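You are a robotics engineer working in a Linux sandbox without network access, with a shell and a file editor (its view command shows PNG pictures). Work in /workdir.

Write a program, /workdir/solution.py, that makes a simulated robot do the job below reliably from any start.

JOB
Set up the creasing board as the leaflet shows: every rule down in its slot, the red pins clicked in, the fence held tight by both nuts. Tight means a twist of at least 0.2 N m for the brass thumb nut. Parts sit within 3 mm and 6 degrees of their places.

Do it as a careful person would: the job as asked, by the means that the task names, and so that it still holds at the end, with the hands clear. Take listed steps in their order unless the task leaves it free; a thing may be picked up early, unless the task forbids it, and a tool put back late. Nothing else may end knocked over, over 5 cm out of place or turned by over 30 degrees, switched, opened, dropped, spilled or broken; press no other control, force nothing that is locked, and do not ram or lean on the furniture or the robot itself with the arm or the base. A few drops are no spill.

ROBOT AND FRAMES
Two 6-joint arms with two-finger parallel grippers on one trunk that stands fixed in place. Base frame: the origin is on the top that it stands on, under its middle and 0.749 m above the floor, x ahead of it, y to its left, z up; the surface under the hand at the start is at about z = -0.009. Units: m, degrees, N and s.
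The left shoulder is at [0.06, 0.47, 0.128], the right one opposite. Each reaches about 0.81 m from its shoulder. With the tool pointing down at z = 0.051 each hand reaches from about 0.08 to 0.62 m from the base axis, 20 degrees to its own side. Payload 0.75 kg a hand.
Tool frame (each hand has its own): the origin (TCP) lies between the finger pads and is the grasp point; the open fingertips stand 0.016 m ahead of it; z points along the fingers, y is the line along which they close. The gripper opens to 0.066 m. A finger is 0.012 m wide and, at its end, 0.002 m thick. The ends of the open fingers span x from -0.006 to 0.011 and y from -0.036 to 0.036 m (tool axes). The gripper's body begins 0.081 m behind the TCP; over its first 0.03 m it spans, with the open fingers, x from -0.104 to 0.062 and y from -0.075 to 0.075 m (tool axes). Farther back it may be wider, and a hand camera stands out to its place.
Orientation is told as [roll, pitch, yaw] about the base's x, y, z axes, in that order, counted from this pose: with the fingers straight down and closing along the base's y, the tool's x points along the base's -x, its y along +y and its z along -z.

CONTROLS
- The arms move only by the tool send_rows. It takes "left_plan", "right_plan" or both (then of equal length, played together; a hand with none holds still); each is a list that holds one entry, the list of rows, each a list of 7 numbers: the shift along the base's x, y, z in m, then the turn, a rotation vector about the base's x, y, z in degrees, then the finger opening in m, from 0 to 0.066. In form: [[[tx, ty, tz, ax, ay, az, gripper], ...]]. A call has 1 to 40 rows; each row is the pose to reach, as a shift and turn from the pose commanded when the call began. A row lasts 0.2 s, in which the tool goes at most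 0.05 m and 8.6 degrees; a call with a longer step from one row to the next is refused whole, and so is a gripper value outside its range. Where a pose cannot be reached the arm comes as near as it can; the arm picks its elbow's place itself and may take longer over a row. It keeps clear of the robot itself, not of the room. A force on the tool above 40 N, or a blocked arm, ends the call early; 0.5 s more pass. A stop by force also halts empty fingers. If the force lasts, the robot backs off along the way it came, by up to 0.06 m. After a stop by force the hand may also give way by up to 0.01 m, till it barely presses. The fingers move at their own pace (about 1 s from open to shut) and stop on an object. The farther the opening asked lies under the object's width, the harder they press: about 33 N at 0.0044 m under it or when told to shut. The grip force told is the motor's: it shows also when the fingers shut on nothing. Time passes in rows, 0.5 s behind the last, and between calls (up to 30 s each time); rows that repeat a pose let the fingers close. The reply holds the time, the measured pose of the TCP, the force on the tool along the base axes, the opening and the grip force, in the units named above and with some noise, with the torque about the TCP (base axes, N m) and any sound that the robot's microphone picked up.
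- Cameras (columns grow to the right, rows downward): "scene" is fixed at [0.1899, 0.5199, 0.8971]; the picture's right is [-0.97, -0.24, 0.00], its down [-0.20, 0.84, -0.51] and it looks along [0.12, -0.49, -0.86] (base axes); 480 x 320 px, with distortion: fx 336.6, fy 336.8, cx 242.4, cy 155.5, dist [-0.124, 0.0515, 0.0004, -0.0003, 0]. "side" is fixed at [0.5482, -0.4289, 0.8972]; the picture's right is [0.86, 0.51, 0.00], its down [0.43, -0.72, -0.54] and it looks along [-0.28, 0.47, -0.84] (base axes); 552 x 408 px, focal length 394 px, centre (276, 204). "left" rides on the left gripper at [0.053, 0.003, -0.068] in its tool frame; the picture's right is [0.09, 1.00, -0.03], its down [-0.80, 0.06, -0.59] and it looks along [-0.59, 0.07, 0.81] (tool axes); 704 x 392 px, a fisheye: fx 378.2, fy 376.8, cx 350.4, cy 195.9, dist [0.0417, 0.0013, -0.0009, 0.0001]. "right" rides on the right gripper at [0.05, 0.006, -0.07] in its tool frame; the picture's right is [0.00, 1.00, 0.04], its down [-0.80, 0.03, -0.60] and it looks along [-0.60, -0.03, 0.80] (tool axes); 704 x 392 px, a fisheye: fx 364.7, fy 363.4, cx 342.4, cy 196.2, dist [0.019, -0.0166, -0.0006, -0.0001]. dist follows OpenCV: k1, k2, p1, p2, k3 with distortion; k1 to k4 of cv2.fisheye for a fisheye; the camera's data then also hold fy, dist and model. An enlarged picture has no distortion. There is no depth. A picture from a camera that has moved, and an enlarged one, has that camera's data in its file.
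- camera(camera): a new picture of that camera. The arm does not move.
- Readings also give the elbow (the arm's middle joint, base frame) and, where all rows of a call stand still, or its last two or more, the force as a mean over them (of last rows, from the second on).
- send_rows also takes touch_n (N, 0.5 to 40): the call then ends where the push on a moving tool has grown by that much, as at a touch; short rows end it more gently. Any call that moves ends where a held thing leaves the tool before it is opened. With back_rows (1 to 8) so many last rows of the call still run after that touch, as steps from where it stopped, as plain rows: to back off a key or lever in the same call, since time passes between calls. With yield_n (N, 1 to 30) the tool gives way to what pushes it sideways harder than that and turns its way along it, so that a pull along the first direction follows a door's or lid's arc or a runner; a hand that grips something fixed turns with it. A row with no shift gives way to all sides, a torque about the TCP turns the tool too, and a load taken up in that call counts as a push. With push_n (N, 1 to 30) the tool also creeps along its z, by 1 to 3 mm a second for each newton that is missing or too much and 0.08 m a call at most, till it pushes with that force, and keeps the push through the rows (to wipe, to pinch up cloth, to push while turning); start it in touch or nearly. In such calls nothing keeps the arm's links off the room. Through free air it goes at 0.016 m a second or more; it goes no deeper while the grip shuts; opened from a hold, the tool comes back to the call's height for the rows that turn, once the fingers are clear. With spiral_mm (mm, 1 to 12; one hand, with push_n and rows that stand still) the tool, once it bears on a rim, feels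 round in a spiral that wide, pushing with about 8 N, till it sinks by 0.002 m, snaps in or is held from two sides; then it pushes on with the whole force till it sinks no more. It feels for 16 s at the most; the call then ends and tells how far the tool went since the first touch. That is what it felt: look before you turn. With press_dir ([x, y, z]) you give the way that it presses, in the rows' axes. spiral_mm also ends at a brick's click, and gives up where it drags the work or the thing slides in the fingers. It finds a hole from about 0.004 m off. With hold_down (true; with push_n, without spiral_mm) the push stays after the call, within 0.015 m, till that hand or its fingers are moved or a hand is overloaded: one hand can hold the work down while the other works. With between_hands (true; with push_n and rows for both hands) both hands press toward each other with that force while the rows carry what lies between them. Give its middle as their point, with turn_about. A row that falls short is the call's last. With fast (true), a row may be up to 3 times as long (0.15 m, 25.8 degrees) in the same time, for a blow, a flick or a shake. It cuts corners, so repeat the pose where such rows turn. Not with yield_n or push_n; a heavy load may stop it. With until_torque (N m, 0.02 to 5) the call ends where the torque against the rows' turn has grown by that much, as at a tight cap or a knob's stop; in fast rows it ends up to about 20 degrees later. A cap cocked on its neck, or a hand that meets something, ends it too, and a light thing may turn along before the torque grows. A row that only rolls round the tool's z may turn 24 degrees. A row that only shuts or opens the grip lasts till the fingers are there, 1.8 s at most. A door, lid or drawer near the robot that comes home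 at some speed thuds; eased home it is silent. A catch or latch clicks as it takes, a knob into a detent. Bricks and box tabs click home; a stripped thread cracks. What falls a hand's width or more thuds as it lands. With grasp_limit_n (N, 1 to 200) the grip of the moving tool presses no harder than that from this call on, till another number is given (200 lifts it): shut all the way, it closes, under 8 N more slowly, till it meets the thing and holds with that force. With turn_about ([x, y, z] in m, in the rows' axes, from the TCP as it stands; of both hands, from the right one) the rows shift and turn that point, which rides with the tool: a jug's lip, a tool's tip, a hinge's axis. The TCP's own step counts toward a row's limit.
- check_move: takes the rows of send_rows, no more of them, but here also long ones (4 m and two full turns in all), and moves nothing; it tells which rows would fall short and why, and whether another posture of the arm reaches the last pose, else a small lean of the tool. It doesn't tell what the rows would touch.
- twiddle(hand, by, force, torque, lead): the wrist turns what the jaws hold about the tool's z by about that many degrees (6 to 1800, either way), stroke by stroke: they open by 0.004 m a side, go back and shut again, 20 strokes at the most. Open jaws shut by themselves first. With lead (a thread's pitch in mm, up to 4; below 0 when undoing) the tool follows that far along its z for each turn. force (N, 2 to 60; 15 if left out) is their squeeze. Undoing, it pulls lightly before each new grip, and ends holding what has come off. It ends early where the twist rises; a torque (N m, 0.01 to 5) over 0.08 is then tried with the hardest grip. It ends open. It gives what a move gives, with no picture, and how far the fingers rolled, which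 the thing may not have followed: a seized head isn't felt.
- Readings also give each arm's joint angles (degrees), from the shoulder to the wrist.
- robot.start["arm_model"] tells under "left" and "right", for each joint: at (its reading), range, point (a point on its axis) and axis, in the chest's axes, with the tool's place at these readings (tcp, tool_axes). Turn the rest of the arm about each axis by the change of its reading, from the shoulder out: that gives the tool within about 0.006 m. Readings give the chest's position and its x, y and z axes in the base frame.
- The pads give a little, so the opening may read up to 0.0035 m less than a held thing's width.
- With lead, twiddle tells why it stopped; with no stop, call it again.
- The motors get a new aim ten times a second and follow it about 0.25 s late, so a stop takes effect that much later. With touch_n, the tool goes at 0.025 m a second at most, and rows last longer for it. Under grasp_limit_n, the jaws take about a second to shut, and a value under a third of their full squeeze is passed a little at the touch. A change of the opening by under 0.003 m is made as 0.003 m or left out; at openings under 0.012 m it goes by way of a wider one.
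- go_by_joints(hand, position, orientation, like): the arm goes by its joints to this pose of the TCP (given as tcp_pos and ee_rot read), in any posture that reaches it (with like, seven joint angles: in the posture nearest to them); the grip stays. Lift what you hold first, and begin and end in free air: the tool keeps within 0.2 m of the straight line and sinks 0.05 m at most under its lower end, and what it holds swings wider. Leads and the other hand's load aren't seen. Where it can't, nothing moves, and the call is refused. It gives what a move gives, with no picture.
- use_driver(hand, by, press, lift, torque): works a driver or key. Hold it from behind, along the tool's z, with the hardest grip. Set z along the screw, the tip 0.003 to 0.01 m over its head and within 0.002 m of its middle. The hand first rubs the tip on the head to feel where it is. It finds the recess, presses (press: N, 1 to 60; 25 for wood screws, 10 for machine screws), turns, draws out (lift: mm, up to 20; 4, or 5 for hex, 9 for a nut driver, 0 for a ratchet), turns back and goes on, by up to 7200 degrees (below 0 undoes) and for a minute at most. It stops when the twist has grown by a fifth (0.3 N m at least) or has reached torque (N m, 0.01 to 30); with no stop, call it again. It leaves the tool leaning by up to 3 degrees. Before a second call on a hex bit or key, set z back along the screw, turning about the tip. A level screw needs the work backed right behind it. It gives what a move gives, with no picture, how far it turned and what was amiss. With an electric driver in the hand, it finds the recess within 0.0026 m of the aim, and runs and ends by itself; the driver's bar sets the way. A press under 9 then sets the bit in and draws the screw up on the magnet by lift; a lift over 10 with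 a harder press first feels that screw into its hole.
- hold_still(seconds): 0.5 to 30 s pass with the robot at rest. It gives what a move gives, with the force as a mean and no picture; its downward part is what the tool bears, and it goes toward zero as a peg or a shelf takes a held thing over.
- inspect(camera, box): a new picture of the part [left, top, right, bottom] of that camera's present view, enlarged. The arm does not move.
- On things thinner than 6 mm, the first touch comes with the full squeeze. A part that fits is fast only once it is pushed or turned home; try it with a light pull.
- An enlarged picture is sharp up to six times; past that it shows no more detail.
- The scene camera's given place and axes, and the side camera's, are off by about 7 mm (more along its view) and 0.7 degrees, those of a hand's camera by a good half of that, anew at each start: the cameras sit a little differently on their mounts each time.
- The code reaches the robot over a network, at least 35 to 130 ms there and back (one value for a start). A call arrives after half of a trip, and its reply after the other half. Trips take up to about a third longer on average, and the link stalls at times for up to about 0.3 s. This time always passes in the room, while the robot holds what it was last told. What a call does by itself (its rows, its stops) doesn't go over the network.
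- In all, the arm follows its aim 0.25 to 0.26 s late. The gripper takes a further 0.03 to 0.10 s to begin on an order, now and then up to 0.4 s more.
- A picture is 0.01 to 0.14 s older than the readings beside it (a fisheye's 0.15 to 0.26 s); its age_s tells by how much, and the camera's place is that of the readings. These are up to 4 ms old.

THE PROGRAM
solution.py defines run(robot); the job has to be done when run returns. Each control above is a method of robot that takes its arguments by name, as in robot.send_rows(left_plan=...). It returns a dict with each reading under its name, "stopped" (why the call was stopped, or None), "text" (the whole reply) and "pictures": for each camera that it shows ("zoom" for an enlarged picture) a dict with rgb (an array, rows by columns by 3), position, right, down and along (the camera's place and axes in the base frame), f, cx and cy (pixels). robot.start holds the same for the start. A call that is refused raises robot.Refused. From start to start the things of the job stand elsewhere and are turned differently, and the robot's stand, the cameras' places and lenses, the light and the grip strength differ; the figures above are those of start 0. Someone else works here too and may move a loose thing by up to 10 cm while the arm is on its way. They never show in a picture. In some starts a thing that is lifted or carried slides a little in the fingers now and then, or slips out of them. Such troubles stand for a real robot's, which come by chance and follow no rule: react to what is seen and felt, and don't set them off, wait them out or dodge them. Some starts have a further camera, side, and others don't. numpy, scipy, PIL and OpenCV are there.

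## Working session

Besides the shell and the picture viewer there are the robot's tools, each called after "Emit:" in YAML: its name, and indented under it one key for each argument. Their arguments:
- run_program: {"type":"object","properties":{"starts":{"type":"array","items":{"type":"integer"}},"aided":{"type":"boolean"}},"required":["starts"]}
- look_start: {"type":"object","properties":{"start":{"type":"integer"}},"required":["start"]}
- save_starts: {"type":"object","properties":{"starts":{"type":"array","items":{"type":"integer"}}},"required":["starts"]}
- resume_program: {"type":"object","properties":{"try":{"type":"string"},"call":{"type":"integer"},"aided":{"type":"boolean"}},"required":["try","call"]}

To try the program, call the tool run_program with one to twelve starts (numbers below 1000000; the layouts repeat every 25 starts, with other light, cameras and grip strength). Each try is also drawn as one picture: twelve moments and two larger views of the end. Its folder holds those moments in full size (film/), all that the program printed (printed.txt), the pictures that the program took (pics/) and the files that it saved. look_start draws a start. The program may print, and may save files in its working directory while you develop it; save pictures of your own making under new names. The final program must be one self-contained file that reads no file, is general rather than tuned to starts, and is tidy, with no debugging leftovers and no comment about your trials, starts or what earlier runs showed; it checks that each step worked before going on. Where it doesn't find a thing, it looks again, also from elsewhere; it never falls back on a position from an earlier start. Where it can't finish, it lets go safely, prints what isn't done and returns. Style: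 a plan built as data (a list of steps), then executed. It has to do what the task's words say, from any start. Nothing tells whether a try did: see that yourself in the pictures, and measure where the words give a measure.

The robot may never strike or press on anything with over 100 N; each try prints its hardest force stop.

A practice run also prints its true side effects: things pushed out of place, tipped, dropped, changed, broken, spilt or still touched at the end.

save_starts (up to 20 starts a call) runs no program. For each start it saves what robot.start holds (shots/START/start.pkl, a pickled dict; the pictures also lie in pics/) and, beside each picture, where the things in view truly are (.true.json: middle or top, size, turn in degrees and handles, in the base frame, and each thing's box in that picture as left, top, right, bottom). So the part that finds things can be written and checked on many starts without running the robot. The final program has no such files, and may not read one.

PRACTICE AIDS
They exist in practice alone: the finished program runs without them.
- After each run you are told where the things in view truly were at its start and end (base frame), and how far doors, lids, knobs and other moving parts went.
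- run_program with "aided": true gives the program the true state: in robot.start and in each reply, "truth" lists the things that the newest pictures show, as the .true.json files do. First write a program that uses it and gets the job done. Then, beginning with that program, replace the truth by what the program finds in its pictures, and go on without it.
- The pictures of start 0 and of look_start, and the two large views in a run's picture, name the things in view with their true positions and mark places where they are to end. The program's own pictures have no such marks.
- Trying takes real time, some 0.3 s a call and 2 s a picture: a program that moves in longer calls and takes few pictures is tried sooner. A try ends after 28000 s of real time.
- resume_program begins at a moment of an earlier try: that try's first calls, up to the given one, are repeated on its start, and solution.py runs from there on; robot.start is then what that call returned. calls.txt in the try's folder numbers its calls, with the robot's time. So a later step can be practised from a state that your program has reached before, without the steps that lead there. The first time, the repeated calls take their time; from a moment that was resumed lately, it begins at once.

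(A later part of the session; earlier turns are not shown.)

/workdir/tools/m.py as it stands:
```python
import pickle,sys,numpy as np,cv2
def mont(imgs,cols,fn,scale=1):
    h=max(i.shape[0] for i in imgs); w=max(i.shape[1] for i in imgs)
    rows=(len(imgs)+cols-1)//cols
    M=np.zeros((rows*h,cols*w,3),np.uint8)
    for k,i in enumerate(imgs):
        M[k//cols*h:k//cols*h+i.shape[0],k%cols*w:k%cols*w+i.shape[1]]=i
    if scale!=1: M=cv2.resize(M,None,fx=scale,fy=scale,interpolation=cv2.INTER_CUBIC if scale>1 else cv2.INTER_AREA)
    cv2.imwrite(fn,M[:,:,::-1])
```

View /workdir/v/a.png

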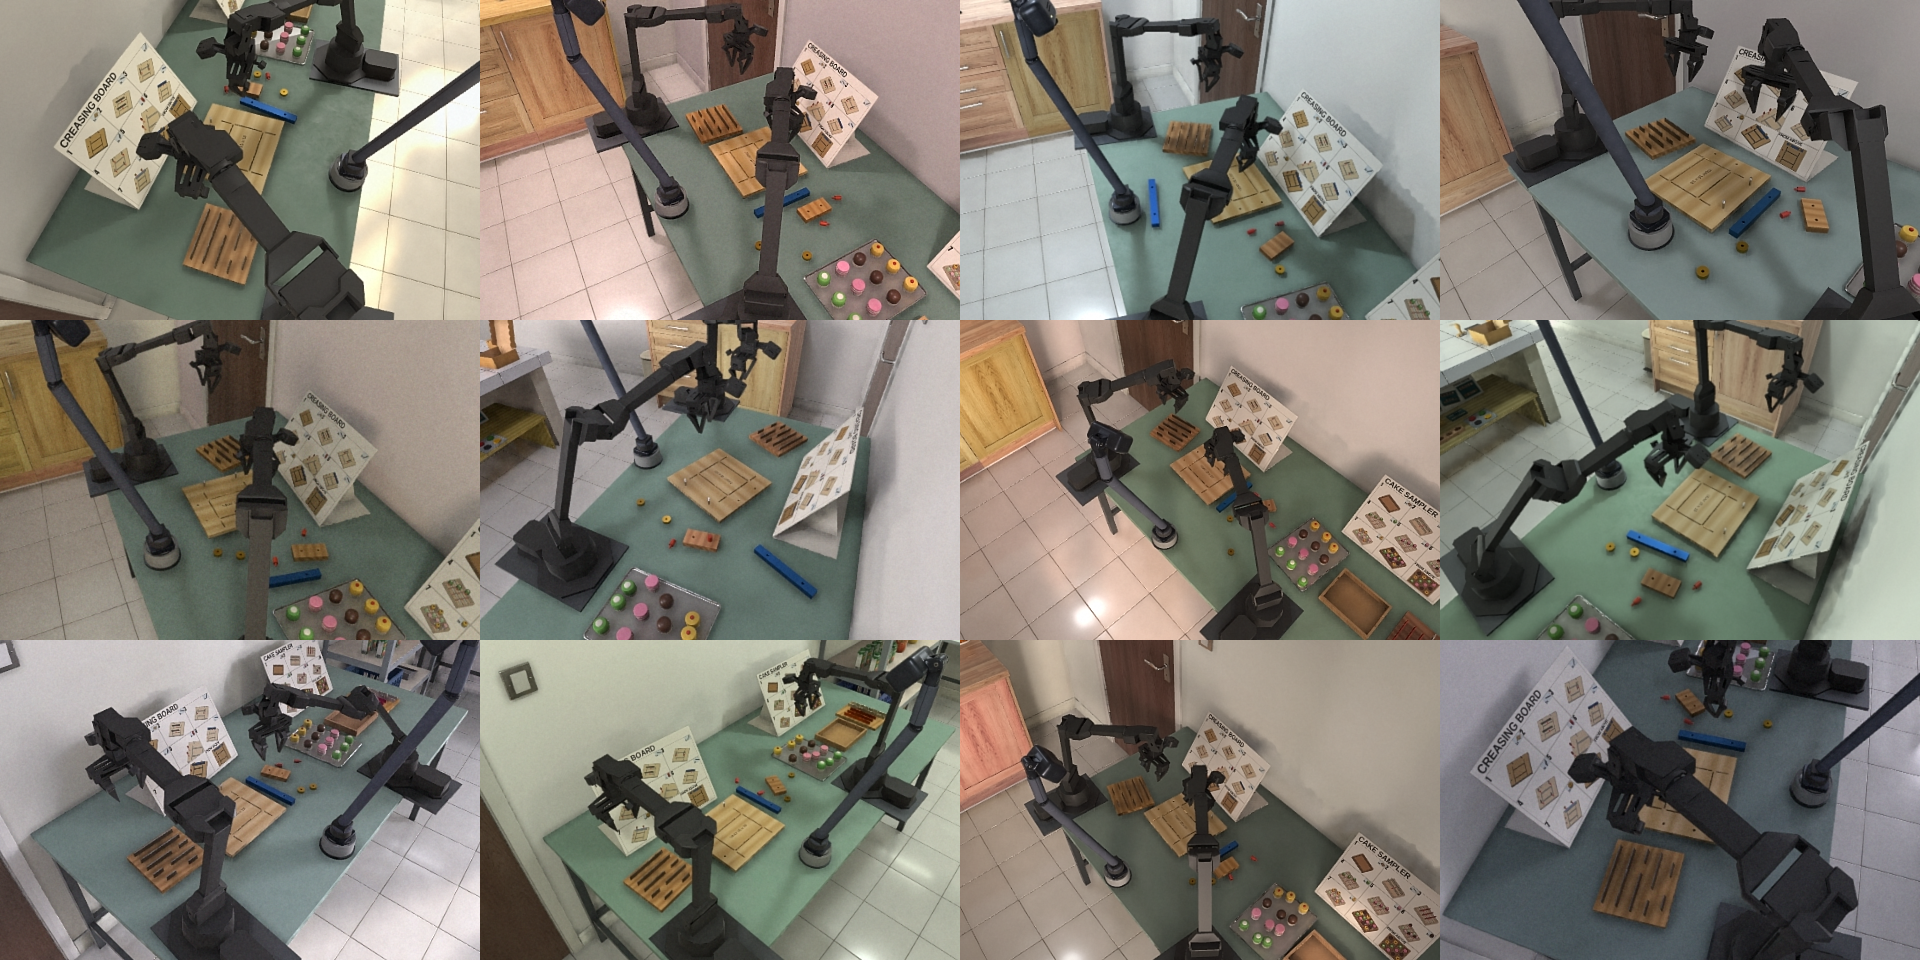

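```bash
cd /workdir; cat > tools/tr.py <<'E'
import json,glob
def truth(i):
    T={}
    for f in glob.glob(f'/workdir/shots/{i}/pics/*.true.json'):
        for t in json.load(open(f))['things']:
            T[(t['name'],tuple(t['centre']))]=t
    return list(T.values())
if __name__=='__main__':
  for i in range(25):
    print('---',i)
    T=truth(i)
    s=''
    for t in sorted(T,key=lambda t:t['name']):
        if 'creasing rule' in t['name']: continue
        s+=f"{t['name'].split()[-2][:5]}{t['name'].split()[-1]} {t['centre']} y{t['yaw']:.0f} t{t['tilt']}; "
    print(s)
    print([ (t['name'][0],t['size'][0],t['tilt']) for t in T if 'creasing rule' in t['name']], [t['size'] for t in T if t['name'] in('creasing board','slotted rule holder')])
E
python3 tools/tr.py
```

```text
--- 0
fencebar [0.282, -0.182, 0.0] y-12 t0; thumbnut [0.245, -0.269, -0.002] y118 t0; thumbnut [0.353, -0.331, -0.002] y-168 t0; creasboard [0.354, -0.014, 0.014] y-94 t0; pinholder [0.373, -0.257, 0.0] y-93 t180; sidepin [0.314, -0.332, -0.002] y112 t90; sidepin [0.443, -0.234, -0.002] y112 t90; ruleholder [0.303, 0.287, -0.001] y-93 t0; 
[('l', 0.144, 4), ('l', 0.144, 4), ('m', 0.09, 4), ('m', 0.09, 4), ('s', 0.034, 4), ('s', 0.034, 4), ('s', 0.034, 4), ('s', 0.034, 4)] [[0.27, 0.25, 0.045], [0.18, 0.17, 0.016]]
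--- 1
fencebar [0.318, -0.156, 0.002] y1 t0; thumbnut [0.171, -0.265, 0.0] y-36 t0; thumbnut [0.275, -0.357, 0.0] y28 t0; creasboard [0.341, 0.054, 0.015] y-90 t0; pinholder [0.391, -0.229, 0.002] y-89 t0; sidepin [0.39, -0.286, 0.0] y-39 t90; sidepin [0.486, -0.218, 0.0] y154 t90; ruleholder [0.293, 0.312, 0.001] y-93 t0; 
[('l', 0.144, 4), ('l', 0.144, 4), ('m', 0.09, 4), ('m', 0.09, 4), ('s', 0.034, 4), ('s', 0.034, 4), ('s', 0.034, 4), ('s', 0.034, 4)] [[0.27, 0.25, 0.045], [0.18, 0.17, 0.016]]
--- 2

[] []
--- 3
fencebar [0.231, -0.134, 0.007] y-176 t0; thumbnut [0.005, -0.165, 0.005] y-7 t0; thumbnut [0.116, -0.18, 0.005] y167 t0; creasboard [0.224, 0.033, 0.021] y-176 t0; boardleaflet [0.537, 0.048, 0.131] y-93 t0; sidepin [0.278, -0.19, 0.005] y-18 t90; sidepin [0.387, -0.163, 0.005] y133 t90; ruleholder [0.28, 0.307, 0.006] y-97 t0; 
[('l', 0.144, 4), ('l', 0.144, 4), ('m', 0.09, 4), ('m', 0.09, 4), ('s', 0.034, 0), ('s', 0.034, 4), ('s', 0.034, 4), ('s', 0.034, 4)] [[0.27, 0.25, 0.045], [0.18, 0.17, 0.016]]
--- 4
fencebar [0.283, -0.224, 0.003] y-12 t0; thumbnut [0.151, -0.058, 0.001] y53 t0; thumbnut [0.207, -0.095, 0.001] y-87 t0; creasboard [0.283, 0.135, 0.016] y1 t0; pinholder [0.397, -0.166, 0.003] y-111 t0; sidepin [0.289, -0.156, 0.001] y-113 t90; sidepin [0.429, -0.086, 0.001] y51 t90; ruleholder [0.379, 0.411, 0.002] y-77 t0; 
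[('l', 0.144, 4), ('l', 0.144, 4), ('m', 0.09, 4), ('m', 0.09, 4), ('s', 0.034, 4), ('s', 0.034, 4), ('s', 0.034, 4), ('s', 0.034, 4)] [[0.27, 0.25, 0.045], [0.18, 0.17, 0.016]]
--- 5
fencebar [0.604, -0.267, 0.003] y-24 t0; thumbnut [0.105, -0.206, 0.001] y128 t0; thumbnut [0.222, -0.236, 0.001] y-164 t0; creasboard [0.305, -0.014, 0.017] y156 t0; pinholder [0.355, -0.263, 0.003] y-80 t0; sidepin [0.28, -0.307, 0.001] y-88 t90; sidepin [0.38, -0.259, 0.017] y75 t0; ruleholder [0.429, 0.331, 0.002] y-118 t0; 
[('l', 0.144, 4), ('l', 0.144, 4), ('m', 0.09, 4), ('m', 0.09, 4), ('s', 0.034, 2), ('s', 0.034, 4), ('s', 0.034, 4), ('s', 0.034, 4)] [[0.27, 0.25, 0.045], [0.18, 0.17, 0.016]]
--- 6
fencebar [0.344, -0.066, 0.009] y-2 t0; thumbnut [0.25, -0.128, 0.007] y114 t0; thumbnut [0.143, -0.233, 0.007] y9 t0; creasboard [0.368, 0.108, 0.022] y-95 t0; pinholder [0.394, -0.186, 0.009] y-124 t0; sidepin [0.355, -0.272, 0.007] y-89 t90; sidepin [0.42, -0.121, 0.007] y91 t90; ruleholder [0.411, 0.393, 0.008] y-81 t0; 
[('l', 0.144, 4), ('l', 0.144, 4), ('m', 0.09, 4), ('m', 0.09, 4), ('s', 0.034, 4), ('s', 0.034, 4), ('s', 0.034, 4), ('s', 0.034, 4)] [[0.27, 0.25, 0.045], [0.18, 0.17, 0.016]]
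--- 7
fencebar [0.321, -0.097, 0.003] y16 t0; thumbnut [0.217, -0.191, 0.001] y-39 t0; thumbnut [0.286, -0.156, 0.001] y11 t0; creasboard [0.348, 0.114, 0.016] y-86 t0; pinholder [0.411, -0.177, 0.003] y-74 t0; sidepin [0.395, -0.259, 0.001] y-97 t90; sidepin [0.492, -0.119, 0.001] y-98 t90; ruleholder [0.294, 0.402, 0.002] y-93 t0; 
[('l', 0.144, 4), ('l', 0.144, 4), ('m', 0.09, 4), ('m', 0.09, 4), ('s', 0.034, 4), ('s', 0.034, 4), ('s', 0.034, 4), ('s', 0.034, 4)] [[0.27, 0.25, 0.045], [0.18, 0.17, 0.016]]
--- 8
fencebar [0.317, -0.035, 0.003] y7 t0; thumbnut [0.24, -0.116, 0.001] y8 t0; thumbnut [0.221, -0.162, 0.001] y-179 t0; creasboard [0.325, 0.143, 0.016] y-86 t0; pinholder [0.367, -0.123, 0.003] y-67 t0; sidepin [0.359, -0.243, 0.001] y-140 t90; sidepin [0.395, -0.171, 0.001] y37 t90; ruleholder [0.32, 0.405, 0.002] y-88 t0; 
[('l', 0.144, 4), ('l', 0.144, 4), ('m', 0.09, 4), ('m', 0.09, 0), ('s', 0.034, 4), ('s', 0.034, 4), ('s', 0.034, 4), ('s', 0.034, 4)] [[0.27, 0.25, 0.045], [0.18, 0.17, 0.016]]
--- 9
fencebar [0.314, -0.075, 0.007] y4 t0; thumbnut [0.233, -0.156, 0.005] y-139 t0; thumbnut [0.309, -0.286, 0.005] y39 t0; cocoacake [0.364, -0.447, 0.022] y91 t0; creasboard [0.271, 0.107, 0.02] y-89 t0; sidepin [0.331, -0.117, 0.005] y-110 t90; sidepin [0.454, -0.109, 0.005] y-51 t90; cherrcake [0.427, -0.443, 0.022] y91 t0; 
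[('l', 0.144, 4), ('l', 0.144, 4), ('m', 0.09, 4), ('m', 0.09, 4), ('s', 0.034, 0), ('s', 0.034, 4), ('s', 0.034, 0), ('s', 0.034, 4)] [[0.27, 0.25, 0.045]]
--- 10
fencebar [0.374, -0.166, 0.007] y179 t0; thumbnut [0.217, -0.201, 0.005] y-38 t0; thumbnut [0.28, -0.247, 0.005] y141 t0; creasboard [0.371, 0.054, 0.02] y-92 t0; pinholder [0.36, -0.229, 0.007] y85 t180; sidepin [0.352, -0.271, 0.005] y69 t90; sidepin [0.482, -0.268, 0.005] y-75 t90; ruleholder [0.262, 0.324, 0.006] y-104 t0; 
[('l', 0.144, 4), ('l', 0.144, 4), ('m', 0.09, 4), ('m', 0.09, 4), ('s', 0.034, 4), ('s', 0.034, 4), ('s', 0.034, 4), ('s', 0.034, 4)] [[0.27, 0.25, 0.045], [0.18, 0.17, 0.016]]
--- 11
fencebar [0.298, -0.094, 0.0] y-179 t0; thumbnut [0.274, -0.214, -0.002] y27 t0; thumbnut [0.15, -0.204, -0.002] y-132 t0; creasboard [0.335, 0.093, 0.013] y-88 t0; pinholder [0.401, -0.228, 0.0] y-132 t0; sidepin [0.384, -0.15, -0.002] y166 t90; sidepin [0.486, -0.232, -0.002] y16 t90; ruleholder [0.36, 0.366, -0.001] y-88 t0; 
[('l', 0.144, 4), ('l', 0.144, 4), ('m', 0.09, 4), ('m', 0.09, 4), ('s', 0.034, 4), ('s', 0.034, 4), ('s', 0.034, 4), ('s', 0.034, 4)] [[0.27, 0.25, 0.045], [0.18, 0.17, 0.016]]
--- 12
fencebar [0.338, -0.095, 0.008] y-8 t0; thumbnut [0.157, -0.183, 0.006] y-124 t0; thumbnut [0.203, -0.259, 0.006] y153 t0; creasboard [0.28, 0.106, 0.021] y-92 t0; sidepin [0.28, -0.269, 0.006] y36 t90; sidepin [0.432, -0.201, 0.006] y-45 t90; cherrcake [0.396, -0.477, 0.023] y89 t0; cherrcake [0.396, -0.414, 0.023] y89 t0; 
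[('l', 0.144, 4), ('l', 0.144, 4), ('m', 0.09, 4), ('m', 0.09, 4), ('s', 0.034, 4), ('s', 0.034, 4), ('s', 0.034, 4), ('s', 0.034, 4)] [[0.27, 0.25, 0.045]]
--- 13
fencebar [0.331, -0.048, 0.001] y15 t0; thumbnut [0.294, -0.129, -0.001] y-151 t0; thumbnut [0.226, -0.262, -0.001] y-27 t0; creasboard [0.259, 0.124, 0.014] y99 t0; pinholder [0.455, -0.193, 0.001] y-30 t0; sidepin [0.434, -0.127, -0.001] y19 t90; sidepin [0.458, -0.042, -0.001] y111 t90; ruleholder [0.322, 0.442, 0.0] y-75 t0; 
[('l', 0.144, 4), ('l', 0.144, 4), ('m', 0.09, 4), ('m', 0.09, 4), ('s', 0.034, 4), ('s', 0.034, 4), ('s', 0.034, 4), ('s', 0.034, 4)] [[0.27, 0.25, 0.045], [0.18, 0.17, 0.016]]
--- 14

[] []
--- 15
fencebar [0.167, -0.242, 0.0] y-123 t0; thumbnut [0.302, -0.157, -0.002] y113 t0; thumbnut [0.227, -0.128, -0.002] y-76 t0; creasboard [0.377, 0.056, 0.013] y-97 t0; pinholder [0.414, -0.241, 0.0] y-67 t0; sidepin [0.336, -0.107, -0.002] y108 t90; sidepin [0.484, -0.138, -0.002] y-146 t90; ruleholder [0.399, 0.361, -0.001] y-102 t0; 
[('l', 0.144, 4), ('l', 0.144, 4), ('m', 0.09, 4), ('m', 0.09, 4), ('s', 0.034, 4), ('s', 0.034, 4), ('s', 0.034, 4), ('s', 0.034, 4)] [[0.27, 0.25, 0.045], [0.18, 0.17, 0.016]]
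--- 16
fencebar [0.468, -0.192, 0.008] y92 t0; thumbnut [0.209, -0.111, 0.006] y84 t0; thumbnut [0.065, -0.104, 0.006] y-75 t0; creasboard [0.282, 0.114, 0.022] y-92 t0; pinholder [0.325, -0.146, 0.008] y-67 t0; sidepin [0.356, -0.21, 0.006] y-155 t90; sidepin [0.371, -0.099, 0.006] y131 t90; ruleholder [0.407, 0.43, 0.007] y-71 t0; 
[('l', 0.144, 4), ('l', 0.144, 4), ('m', 0.09, 4), ('m', 0.09, 4), ('s', 0.034, 4), ('s', 0.034, 4), ('s', 0.034, 4), ('s', 0.034, 4)] [[0.27, 0.25, 0.045], [0.18, 0.17, 0.016]]
--- 17
fencebar [0.327, -0.035, 0.0] y12 t0; thumbnut [0.203, -0.092, -0.002] y34 t0; thumbnut [0.223, -0.213, -0.002] y108 t0; creasboard [0.324, 0.153, 0.014] y93 t0; pinholder [0.31, -0.1, 0.016] y102 t90; sidepin [0.323, -0.136, -0.002] y175 t90; sidepin [0.454, -0.106, -0.002] y-127 t90; ruleholder [0.365, 0.436, -0.001] y-106 t0; 
[('l', 0.144, 4), ('l', 0.144, 4), ('m', 0.09, 4), ('m', 0.09, 4), ('s', 0.034, 4), ('s', 0.034, 4), ('s', 0.034, 4), ('s', 0.034, 4)] [[0.27, 0.25, 0.045], [0.18, 0.17, 0.016]]
--- 18
fencebar [0.31, -0.108, 0.001] y-177 t0; thumbnut [0.12, -0.183, -0.001] y-169 t0; thumbnut [0.187, -0.254, -0.001] y29 t0; creasboard [0.306, 0.086, 0.014] y-92 t0; boardleaflet [0.575, 0.09, 0.124] y-83 t0; pinholder [0.413, -0.202, 0.001] y-99 t0; sidepin [0.306, -0.257, -0.001] y26 t90; sidepin [0.523, -0.193, -0.001] y-105 t90; 
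[('l', 0.144, 4), ('l', 0.144, 4), ('m', 0.09, 4), ('m', 0.09, 0), ('s', 0.034, 4), ('s', 0.034, 4), ('s', 0.034, 4), ('s', 0.034, 4)] [[0.27, 0.25, 0.045]]
--- 19
fencebar [0.396, -0.044, 0.005] y174 t0; thumbnut [0.111, -0.127, 0.003] y138 t0; thumbnut [0.373, -0.26, 0.003] y70 t0; creasboard [0.307, 0.121, 0.018] y180 t0; pinholder [0.358, -0.14, 0.005] y-76 t0; sidepin [0.334, -0.221, 0.003] y-112 t90; sidepin [0.382, -0.134, 0.019] y8 t0; ruleholder [0.276, 0.409, 0.004] y-103 t0; 
[('l', 0.144, 4), ('l', 0.144, 4), ('m', 0.09, 4), ('m', 0.09, 4), ('s', 0.034, 4), ('s', 0.034, 4), ('s', 0.034, 4), ('s', 0.034, 4)] [[0.27, 0.25, 0.045], [0.18, 0.17, 0.016]]
--- 20
fencebar [0.291, -0.121, -0.001] y15 t0; thumbnut [0.1, -0.136, -0.003] y-106 t0; thumbnut [0.317, -0.308, -0.003] y-90 t0; creasboard [0.304, 0.059, 0.013] y-80 t0; pinholder [0.38, -0.233, -0.001] y-45 t0; sidepin [0.303, -0.163, -0.003] y44 t90; sidepin [0.413, -0.133, -0.003] y144 t90; ruleholder [0.288, 0.369, -0.002] y-54 t0; 
[('l', 0.144, 4), ('l', 0.144, 4), ('m', 0.09, 4), ('m', 0.09, 4), ('s', 0.034, 4), ('s', 0.034, 4), ('s', 0.034, 4), ('s', 0.034, 4)] [[0.27, 0.25, 0.045], [0.18, 0.17, 0.016]]
--- 21
fencebar [0.366, -0.109, 0.004] y-12 t0; thumbnut [0.145, -0.092, 0.002] y-171 t0; thumbnut [0.15, -0.285, 0.002] y0 t0; creasboard [0.379, 0.076, 0.018] y-94 t0; pinholder [0.38, -0.225, 0.004] y-94 t180; sidepin [0.326, -0.156, 0.002] y150 t90; sidepin [0.413, -0.16, 0.002] y43 t90; ruleholder [0.24, 0.341, 0.003] y-95 t0; 
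[('l', 0.144, 4), ('l', 0.144, 4), ('m', 0.09, 4), ('m', 0.09, 4), ('s', 0.034, 4), ('s', 0.034, 4), ('s', 0.034, 4), ('s', 0.034, 4)] [[0.27, 0.25, 0.045], [0.18, 0.17, 0.016]]
--- 22
fencebar [0.348, -0.127, -0.001] y-2 t0; thumbnut [0.12, -0.108, -0.003] y-116 t0; thumbnut [0.23, -0.206, -0.003] y28 t0; creasboard [0.326, 0.101, 0.013] y-88 t0; boardleaflet [0.579, 0.054, 0.123] y-87 t0; pinholder [0.396, -0.183, -0.001] y-90 t0; sidepin [0.375, -0.248, -0.003] y135 t90; sidepin [0.421, -0.183, 0.013] y-155 t0; 
[('l', 0.144, 4), ('l', 0.144, 4), ('m', 0.09, 4), ('m', 0.09, 4), ('s', 0.034, 4), ('s', 0.034, 4), ('s', 0.034, 4), ('s', 0.034, 4)] [[0.27, 0.25, 0.045]]
--- 23
fencebar [0.313, -0.025, 0.009] y8 t0; thumbnut [0.282, -0.075, 0.007] y-139 t0; thumbnut [0.195, -0.083, 0.007] y-154 t0; cocoacake [0.37, -0.445, 0.024] y92 t0; creasboard [0.329, 0.167, 0.022] y-94 t0; sidepin [0.386, -0.138, 0.007] y54 t90; sidepin [0.454, -0.127, 0.007] y168 t90; cherrcake [0.435, -0.438, 0.025] y92 t0; 
[('l', 0.144, 4), ('l', 0.144, 4), ('m', 0.09, 4), ('m', 0.09, 4), ('s', 0.034, 4), ('s', 0.034, 4), ('s', 0.034, 4), ('s', 0.034, 4)] [[0.27, 0.25, 0.045]]
--- 24
fencebar [0.406, -0.089, 0.009] y-1 t0; thumbnut [0.148, -0.088, 0.007] y10 t0; thumbnut [0.172, -0.261, 0.007] y30 t0; creasboard [0.371, 0.091, 0.022] y-88 t0; pinholder [0.388, -0.21, 0.009] y-47 t180; sidepin [0.39, -0.127, 0.007] y-89 t90; sidepin [0.464, -0.17, 0.007] y-144 t90; ruleholder [0.393, 0.386, 0.008] y-86 t0; 
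[('l', 0.144, 4), ('l', 0.144, 4), ('m', 0.09, 4), ('m', 0.09, 4), ('s', 0.034, 4), ('s', 0.034, 0), ('s', 0.034, 4), ('s', 0.034, 4)] [[0.27, 0.25, 0.045], [0.18, 0.17, 0.016]]
```

Emit:
look_start:
  start: 5

```text
clock: 0.0
left_tcp_pos: [0.3019, 0.1844, 0.2962]
left_ee_rot: [0.7, 0.6, -0.1]
left_ft_force: [0.3, -0.8, 0.4]
left_ft_torque: [0.01, -0.05, -0.02]
left_grip_width: 0.066
left_gripper_force: 0.1
left_joint angles: [49.8, 5.3, 0.0, 70.2, 0.0, 105.4, 49.6]
left_elbow: [0.1161, 0.4031, 0.4209]
right_tcp_pos: [0.2806, -0.0633, 0.266]
right_ee_rot: [-0.8, 0.6, 0.3]
right_ft_force: [-0.6, 0.7, 0.6]
right_ft_torque: [0.0, 0.03, -0.01]
right_grip_width: 0.066
right_gripper_force: 0.0
right_joint angles: [61.4, 24.9, 0.0, 47.5, 0.2, 108.6, 61.1]
right_elbow: [0.146, -0.3121, 0.3749]
chest position: [-0.0001, 0.0001, 0.128]
chest axes: [[1.0, 0.0002, 0.0], [-0.0002, 1.0, 0.0], [0.0, 0.0, 1.0]]
pictures: runs/003_start5/pics/000_scene.png, runs/003_start5/pics/000_right.png, runs/003_start5/pics/000_left.png, runs/003_start5/pics/000_side.png
```

View /workdir/runs/003_start5/pics/000_side.png

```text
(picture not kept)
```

```bash
cd /workdir; python3 -c "
import sys; sys.path.insert(0,'tools')
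from m import *
S=[pickle.load(open(f'shots/{i}/start.pkl','rb')) for i in range(25)]
mont([S[i]['pictures']['right']['rgb'] for i in [1,2,3,4,5,13]],2,'v/a.png')
for i,s in enumerate(S):
    p=s['pictures']['side']; print(i,p['position'],p['along'],p['f'],p['rgb'].shape)
"
```

```text
0 [ 0.5482 -0.4289  0.8972] [-0.2762  0.4681 -0.8394] 393.7 (408, 552, 3)
1 [-0.3089  0.8142  0.9478] [ 0.4762 -0.5789 -0.6619] 560.5 (408, 552, 3)
2 [0.5029 0.4788 0.8893] [-0.2195 -0.4697 -0.8551] 448.3 (408, 552, 3)
3 [-0.7445 -0.913   0.9365] [ 0.5779  0.6253 -0.5244] 560.5 (408, 552, 3)
4 [0.5605 0.772  0.6897] [-0.3704 -0.6297 -0.6828] 402.4 (408, 552, 3)
5 [0.1485 0.7978 0.7187] [ 0.1658 -0.7578 -0.631 ] 468.1 (408, 552, 3)
6 [0.6426 0.7993 0.6084] [-0.4168 -0.6681 -0.6164] 469.2 (408, 552, 3)
7 [-0.2652 -0.918   1.3319] [ 0.308   0.6237 -0.7185] 560.5 (408, 552, 3)
8 [0.5362 0.6923 0.7471] [-0.3188 -0.5706 -0.7568] 435.5 (408, 552, 3)
9 [-0.1002 -0.5736  0.8857] [ 0.4028  0.5757 -0.7115] 475.3 (408, 552, 3)
10 [0.607  0.5446 0.8693] [-0.324  -0.4802 -0.8151] 478.7 (408, 552, 3)
11 [-0.3024  0.8961  1.4596] [ 0.3512 -0.4718 -0.8088] 560.5 (408, 552, 3)
12 [-0.649  -1.2051  1.0189] [ 0.5284  0.6905 -0.4939] 560.5 (408, 552, 3)
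13 [ 0.0572 -0.4626  0.8021] [ 0.2399  0.5868 -0.7734] 392.3 (408, 552, 3)
14 [-0.1757  0.7462  1.1437] [ 0.244  -0.529  -0.8128] 560.5 (408, 552, 3)
15 [0.6573 0.5686 0.7956] [-0.415  -0.494  -0.7641] 384.4 (408, 552, 3)
16 [-0.0229 -0.3158  0.9323] [ 0.3135  0.3941 -0.864 ] 518.9 (408, 552, 3)
17 [ 0.6109 -0.7305  0.9417] [-0.2738  0.6855 -0.6746] 560.5 (408, 552, 3)
18 [-0.1382 -0.9663  1.3199] [ 0.2576  0.6275 -0.7347] 560.5 (408, 552, 3)
19 [0.5589 0.81   0.6495] [-0.3917 -0.6669 -0.6339] 527.6 (408, 552, 3)
20 [ 0.5728 -0.6147  0.6097] [-0.3236  0.7216 -0.612 ] 427.6 (408, 552, 3)
21 [ 0.5992 -0.9765  0.8057] [-0.2406  0.8062 -0.5405] 560.5 (408, 552, 3)
22 [-0.0465 -0.4522  0.7662] [ 0.3202  0.6013 -0.7321] 468.3 (408, 552, 3)
23 [-0.1945  0.7672  1.1848] [ 0.3762 -0.4735 -0.7964] 556.3 (408, 552, 3)
24 [0.4133 0.8684 0.6108] [-0.1463 -0.7885 -0.5974] 471.8 (408, 552, 3)
```

View /workdir/v/a.png

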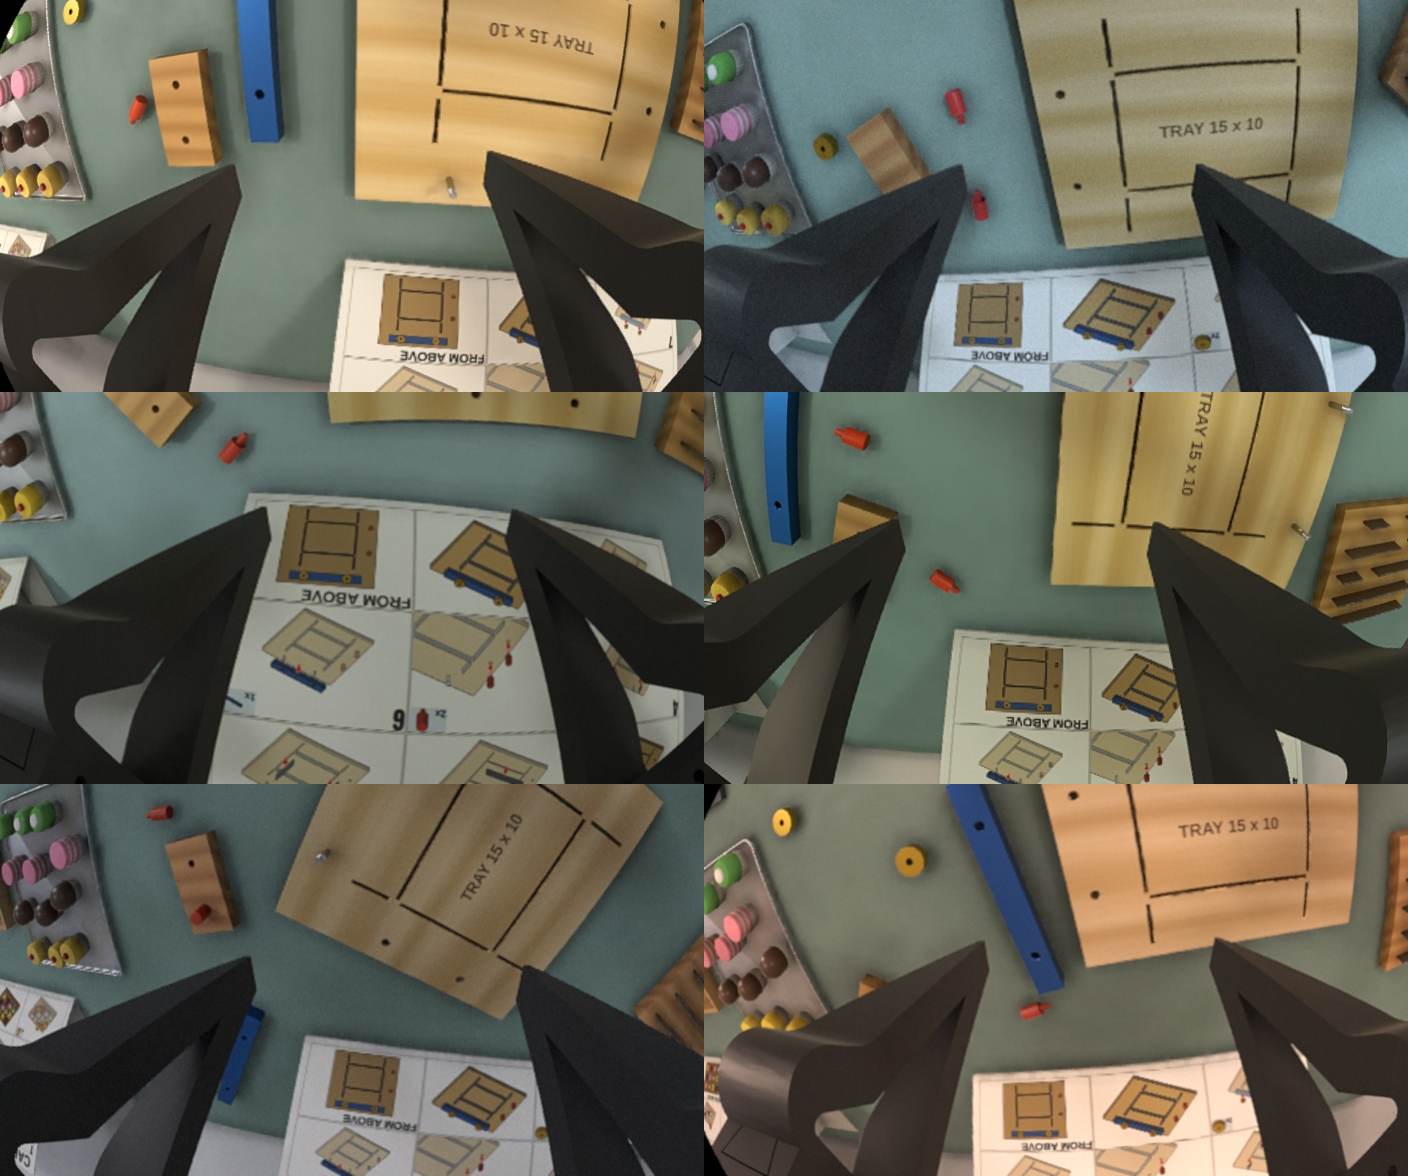

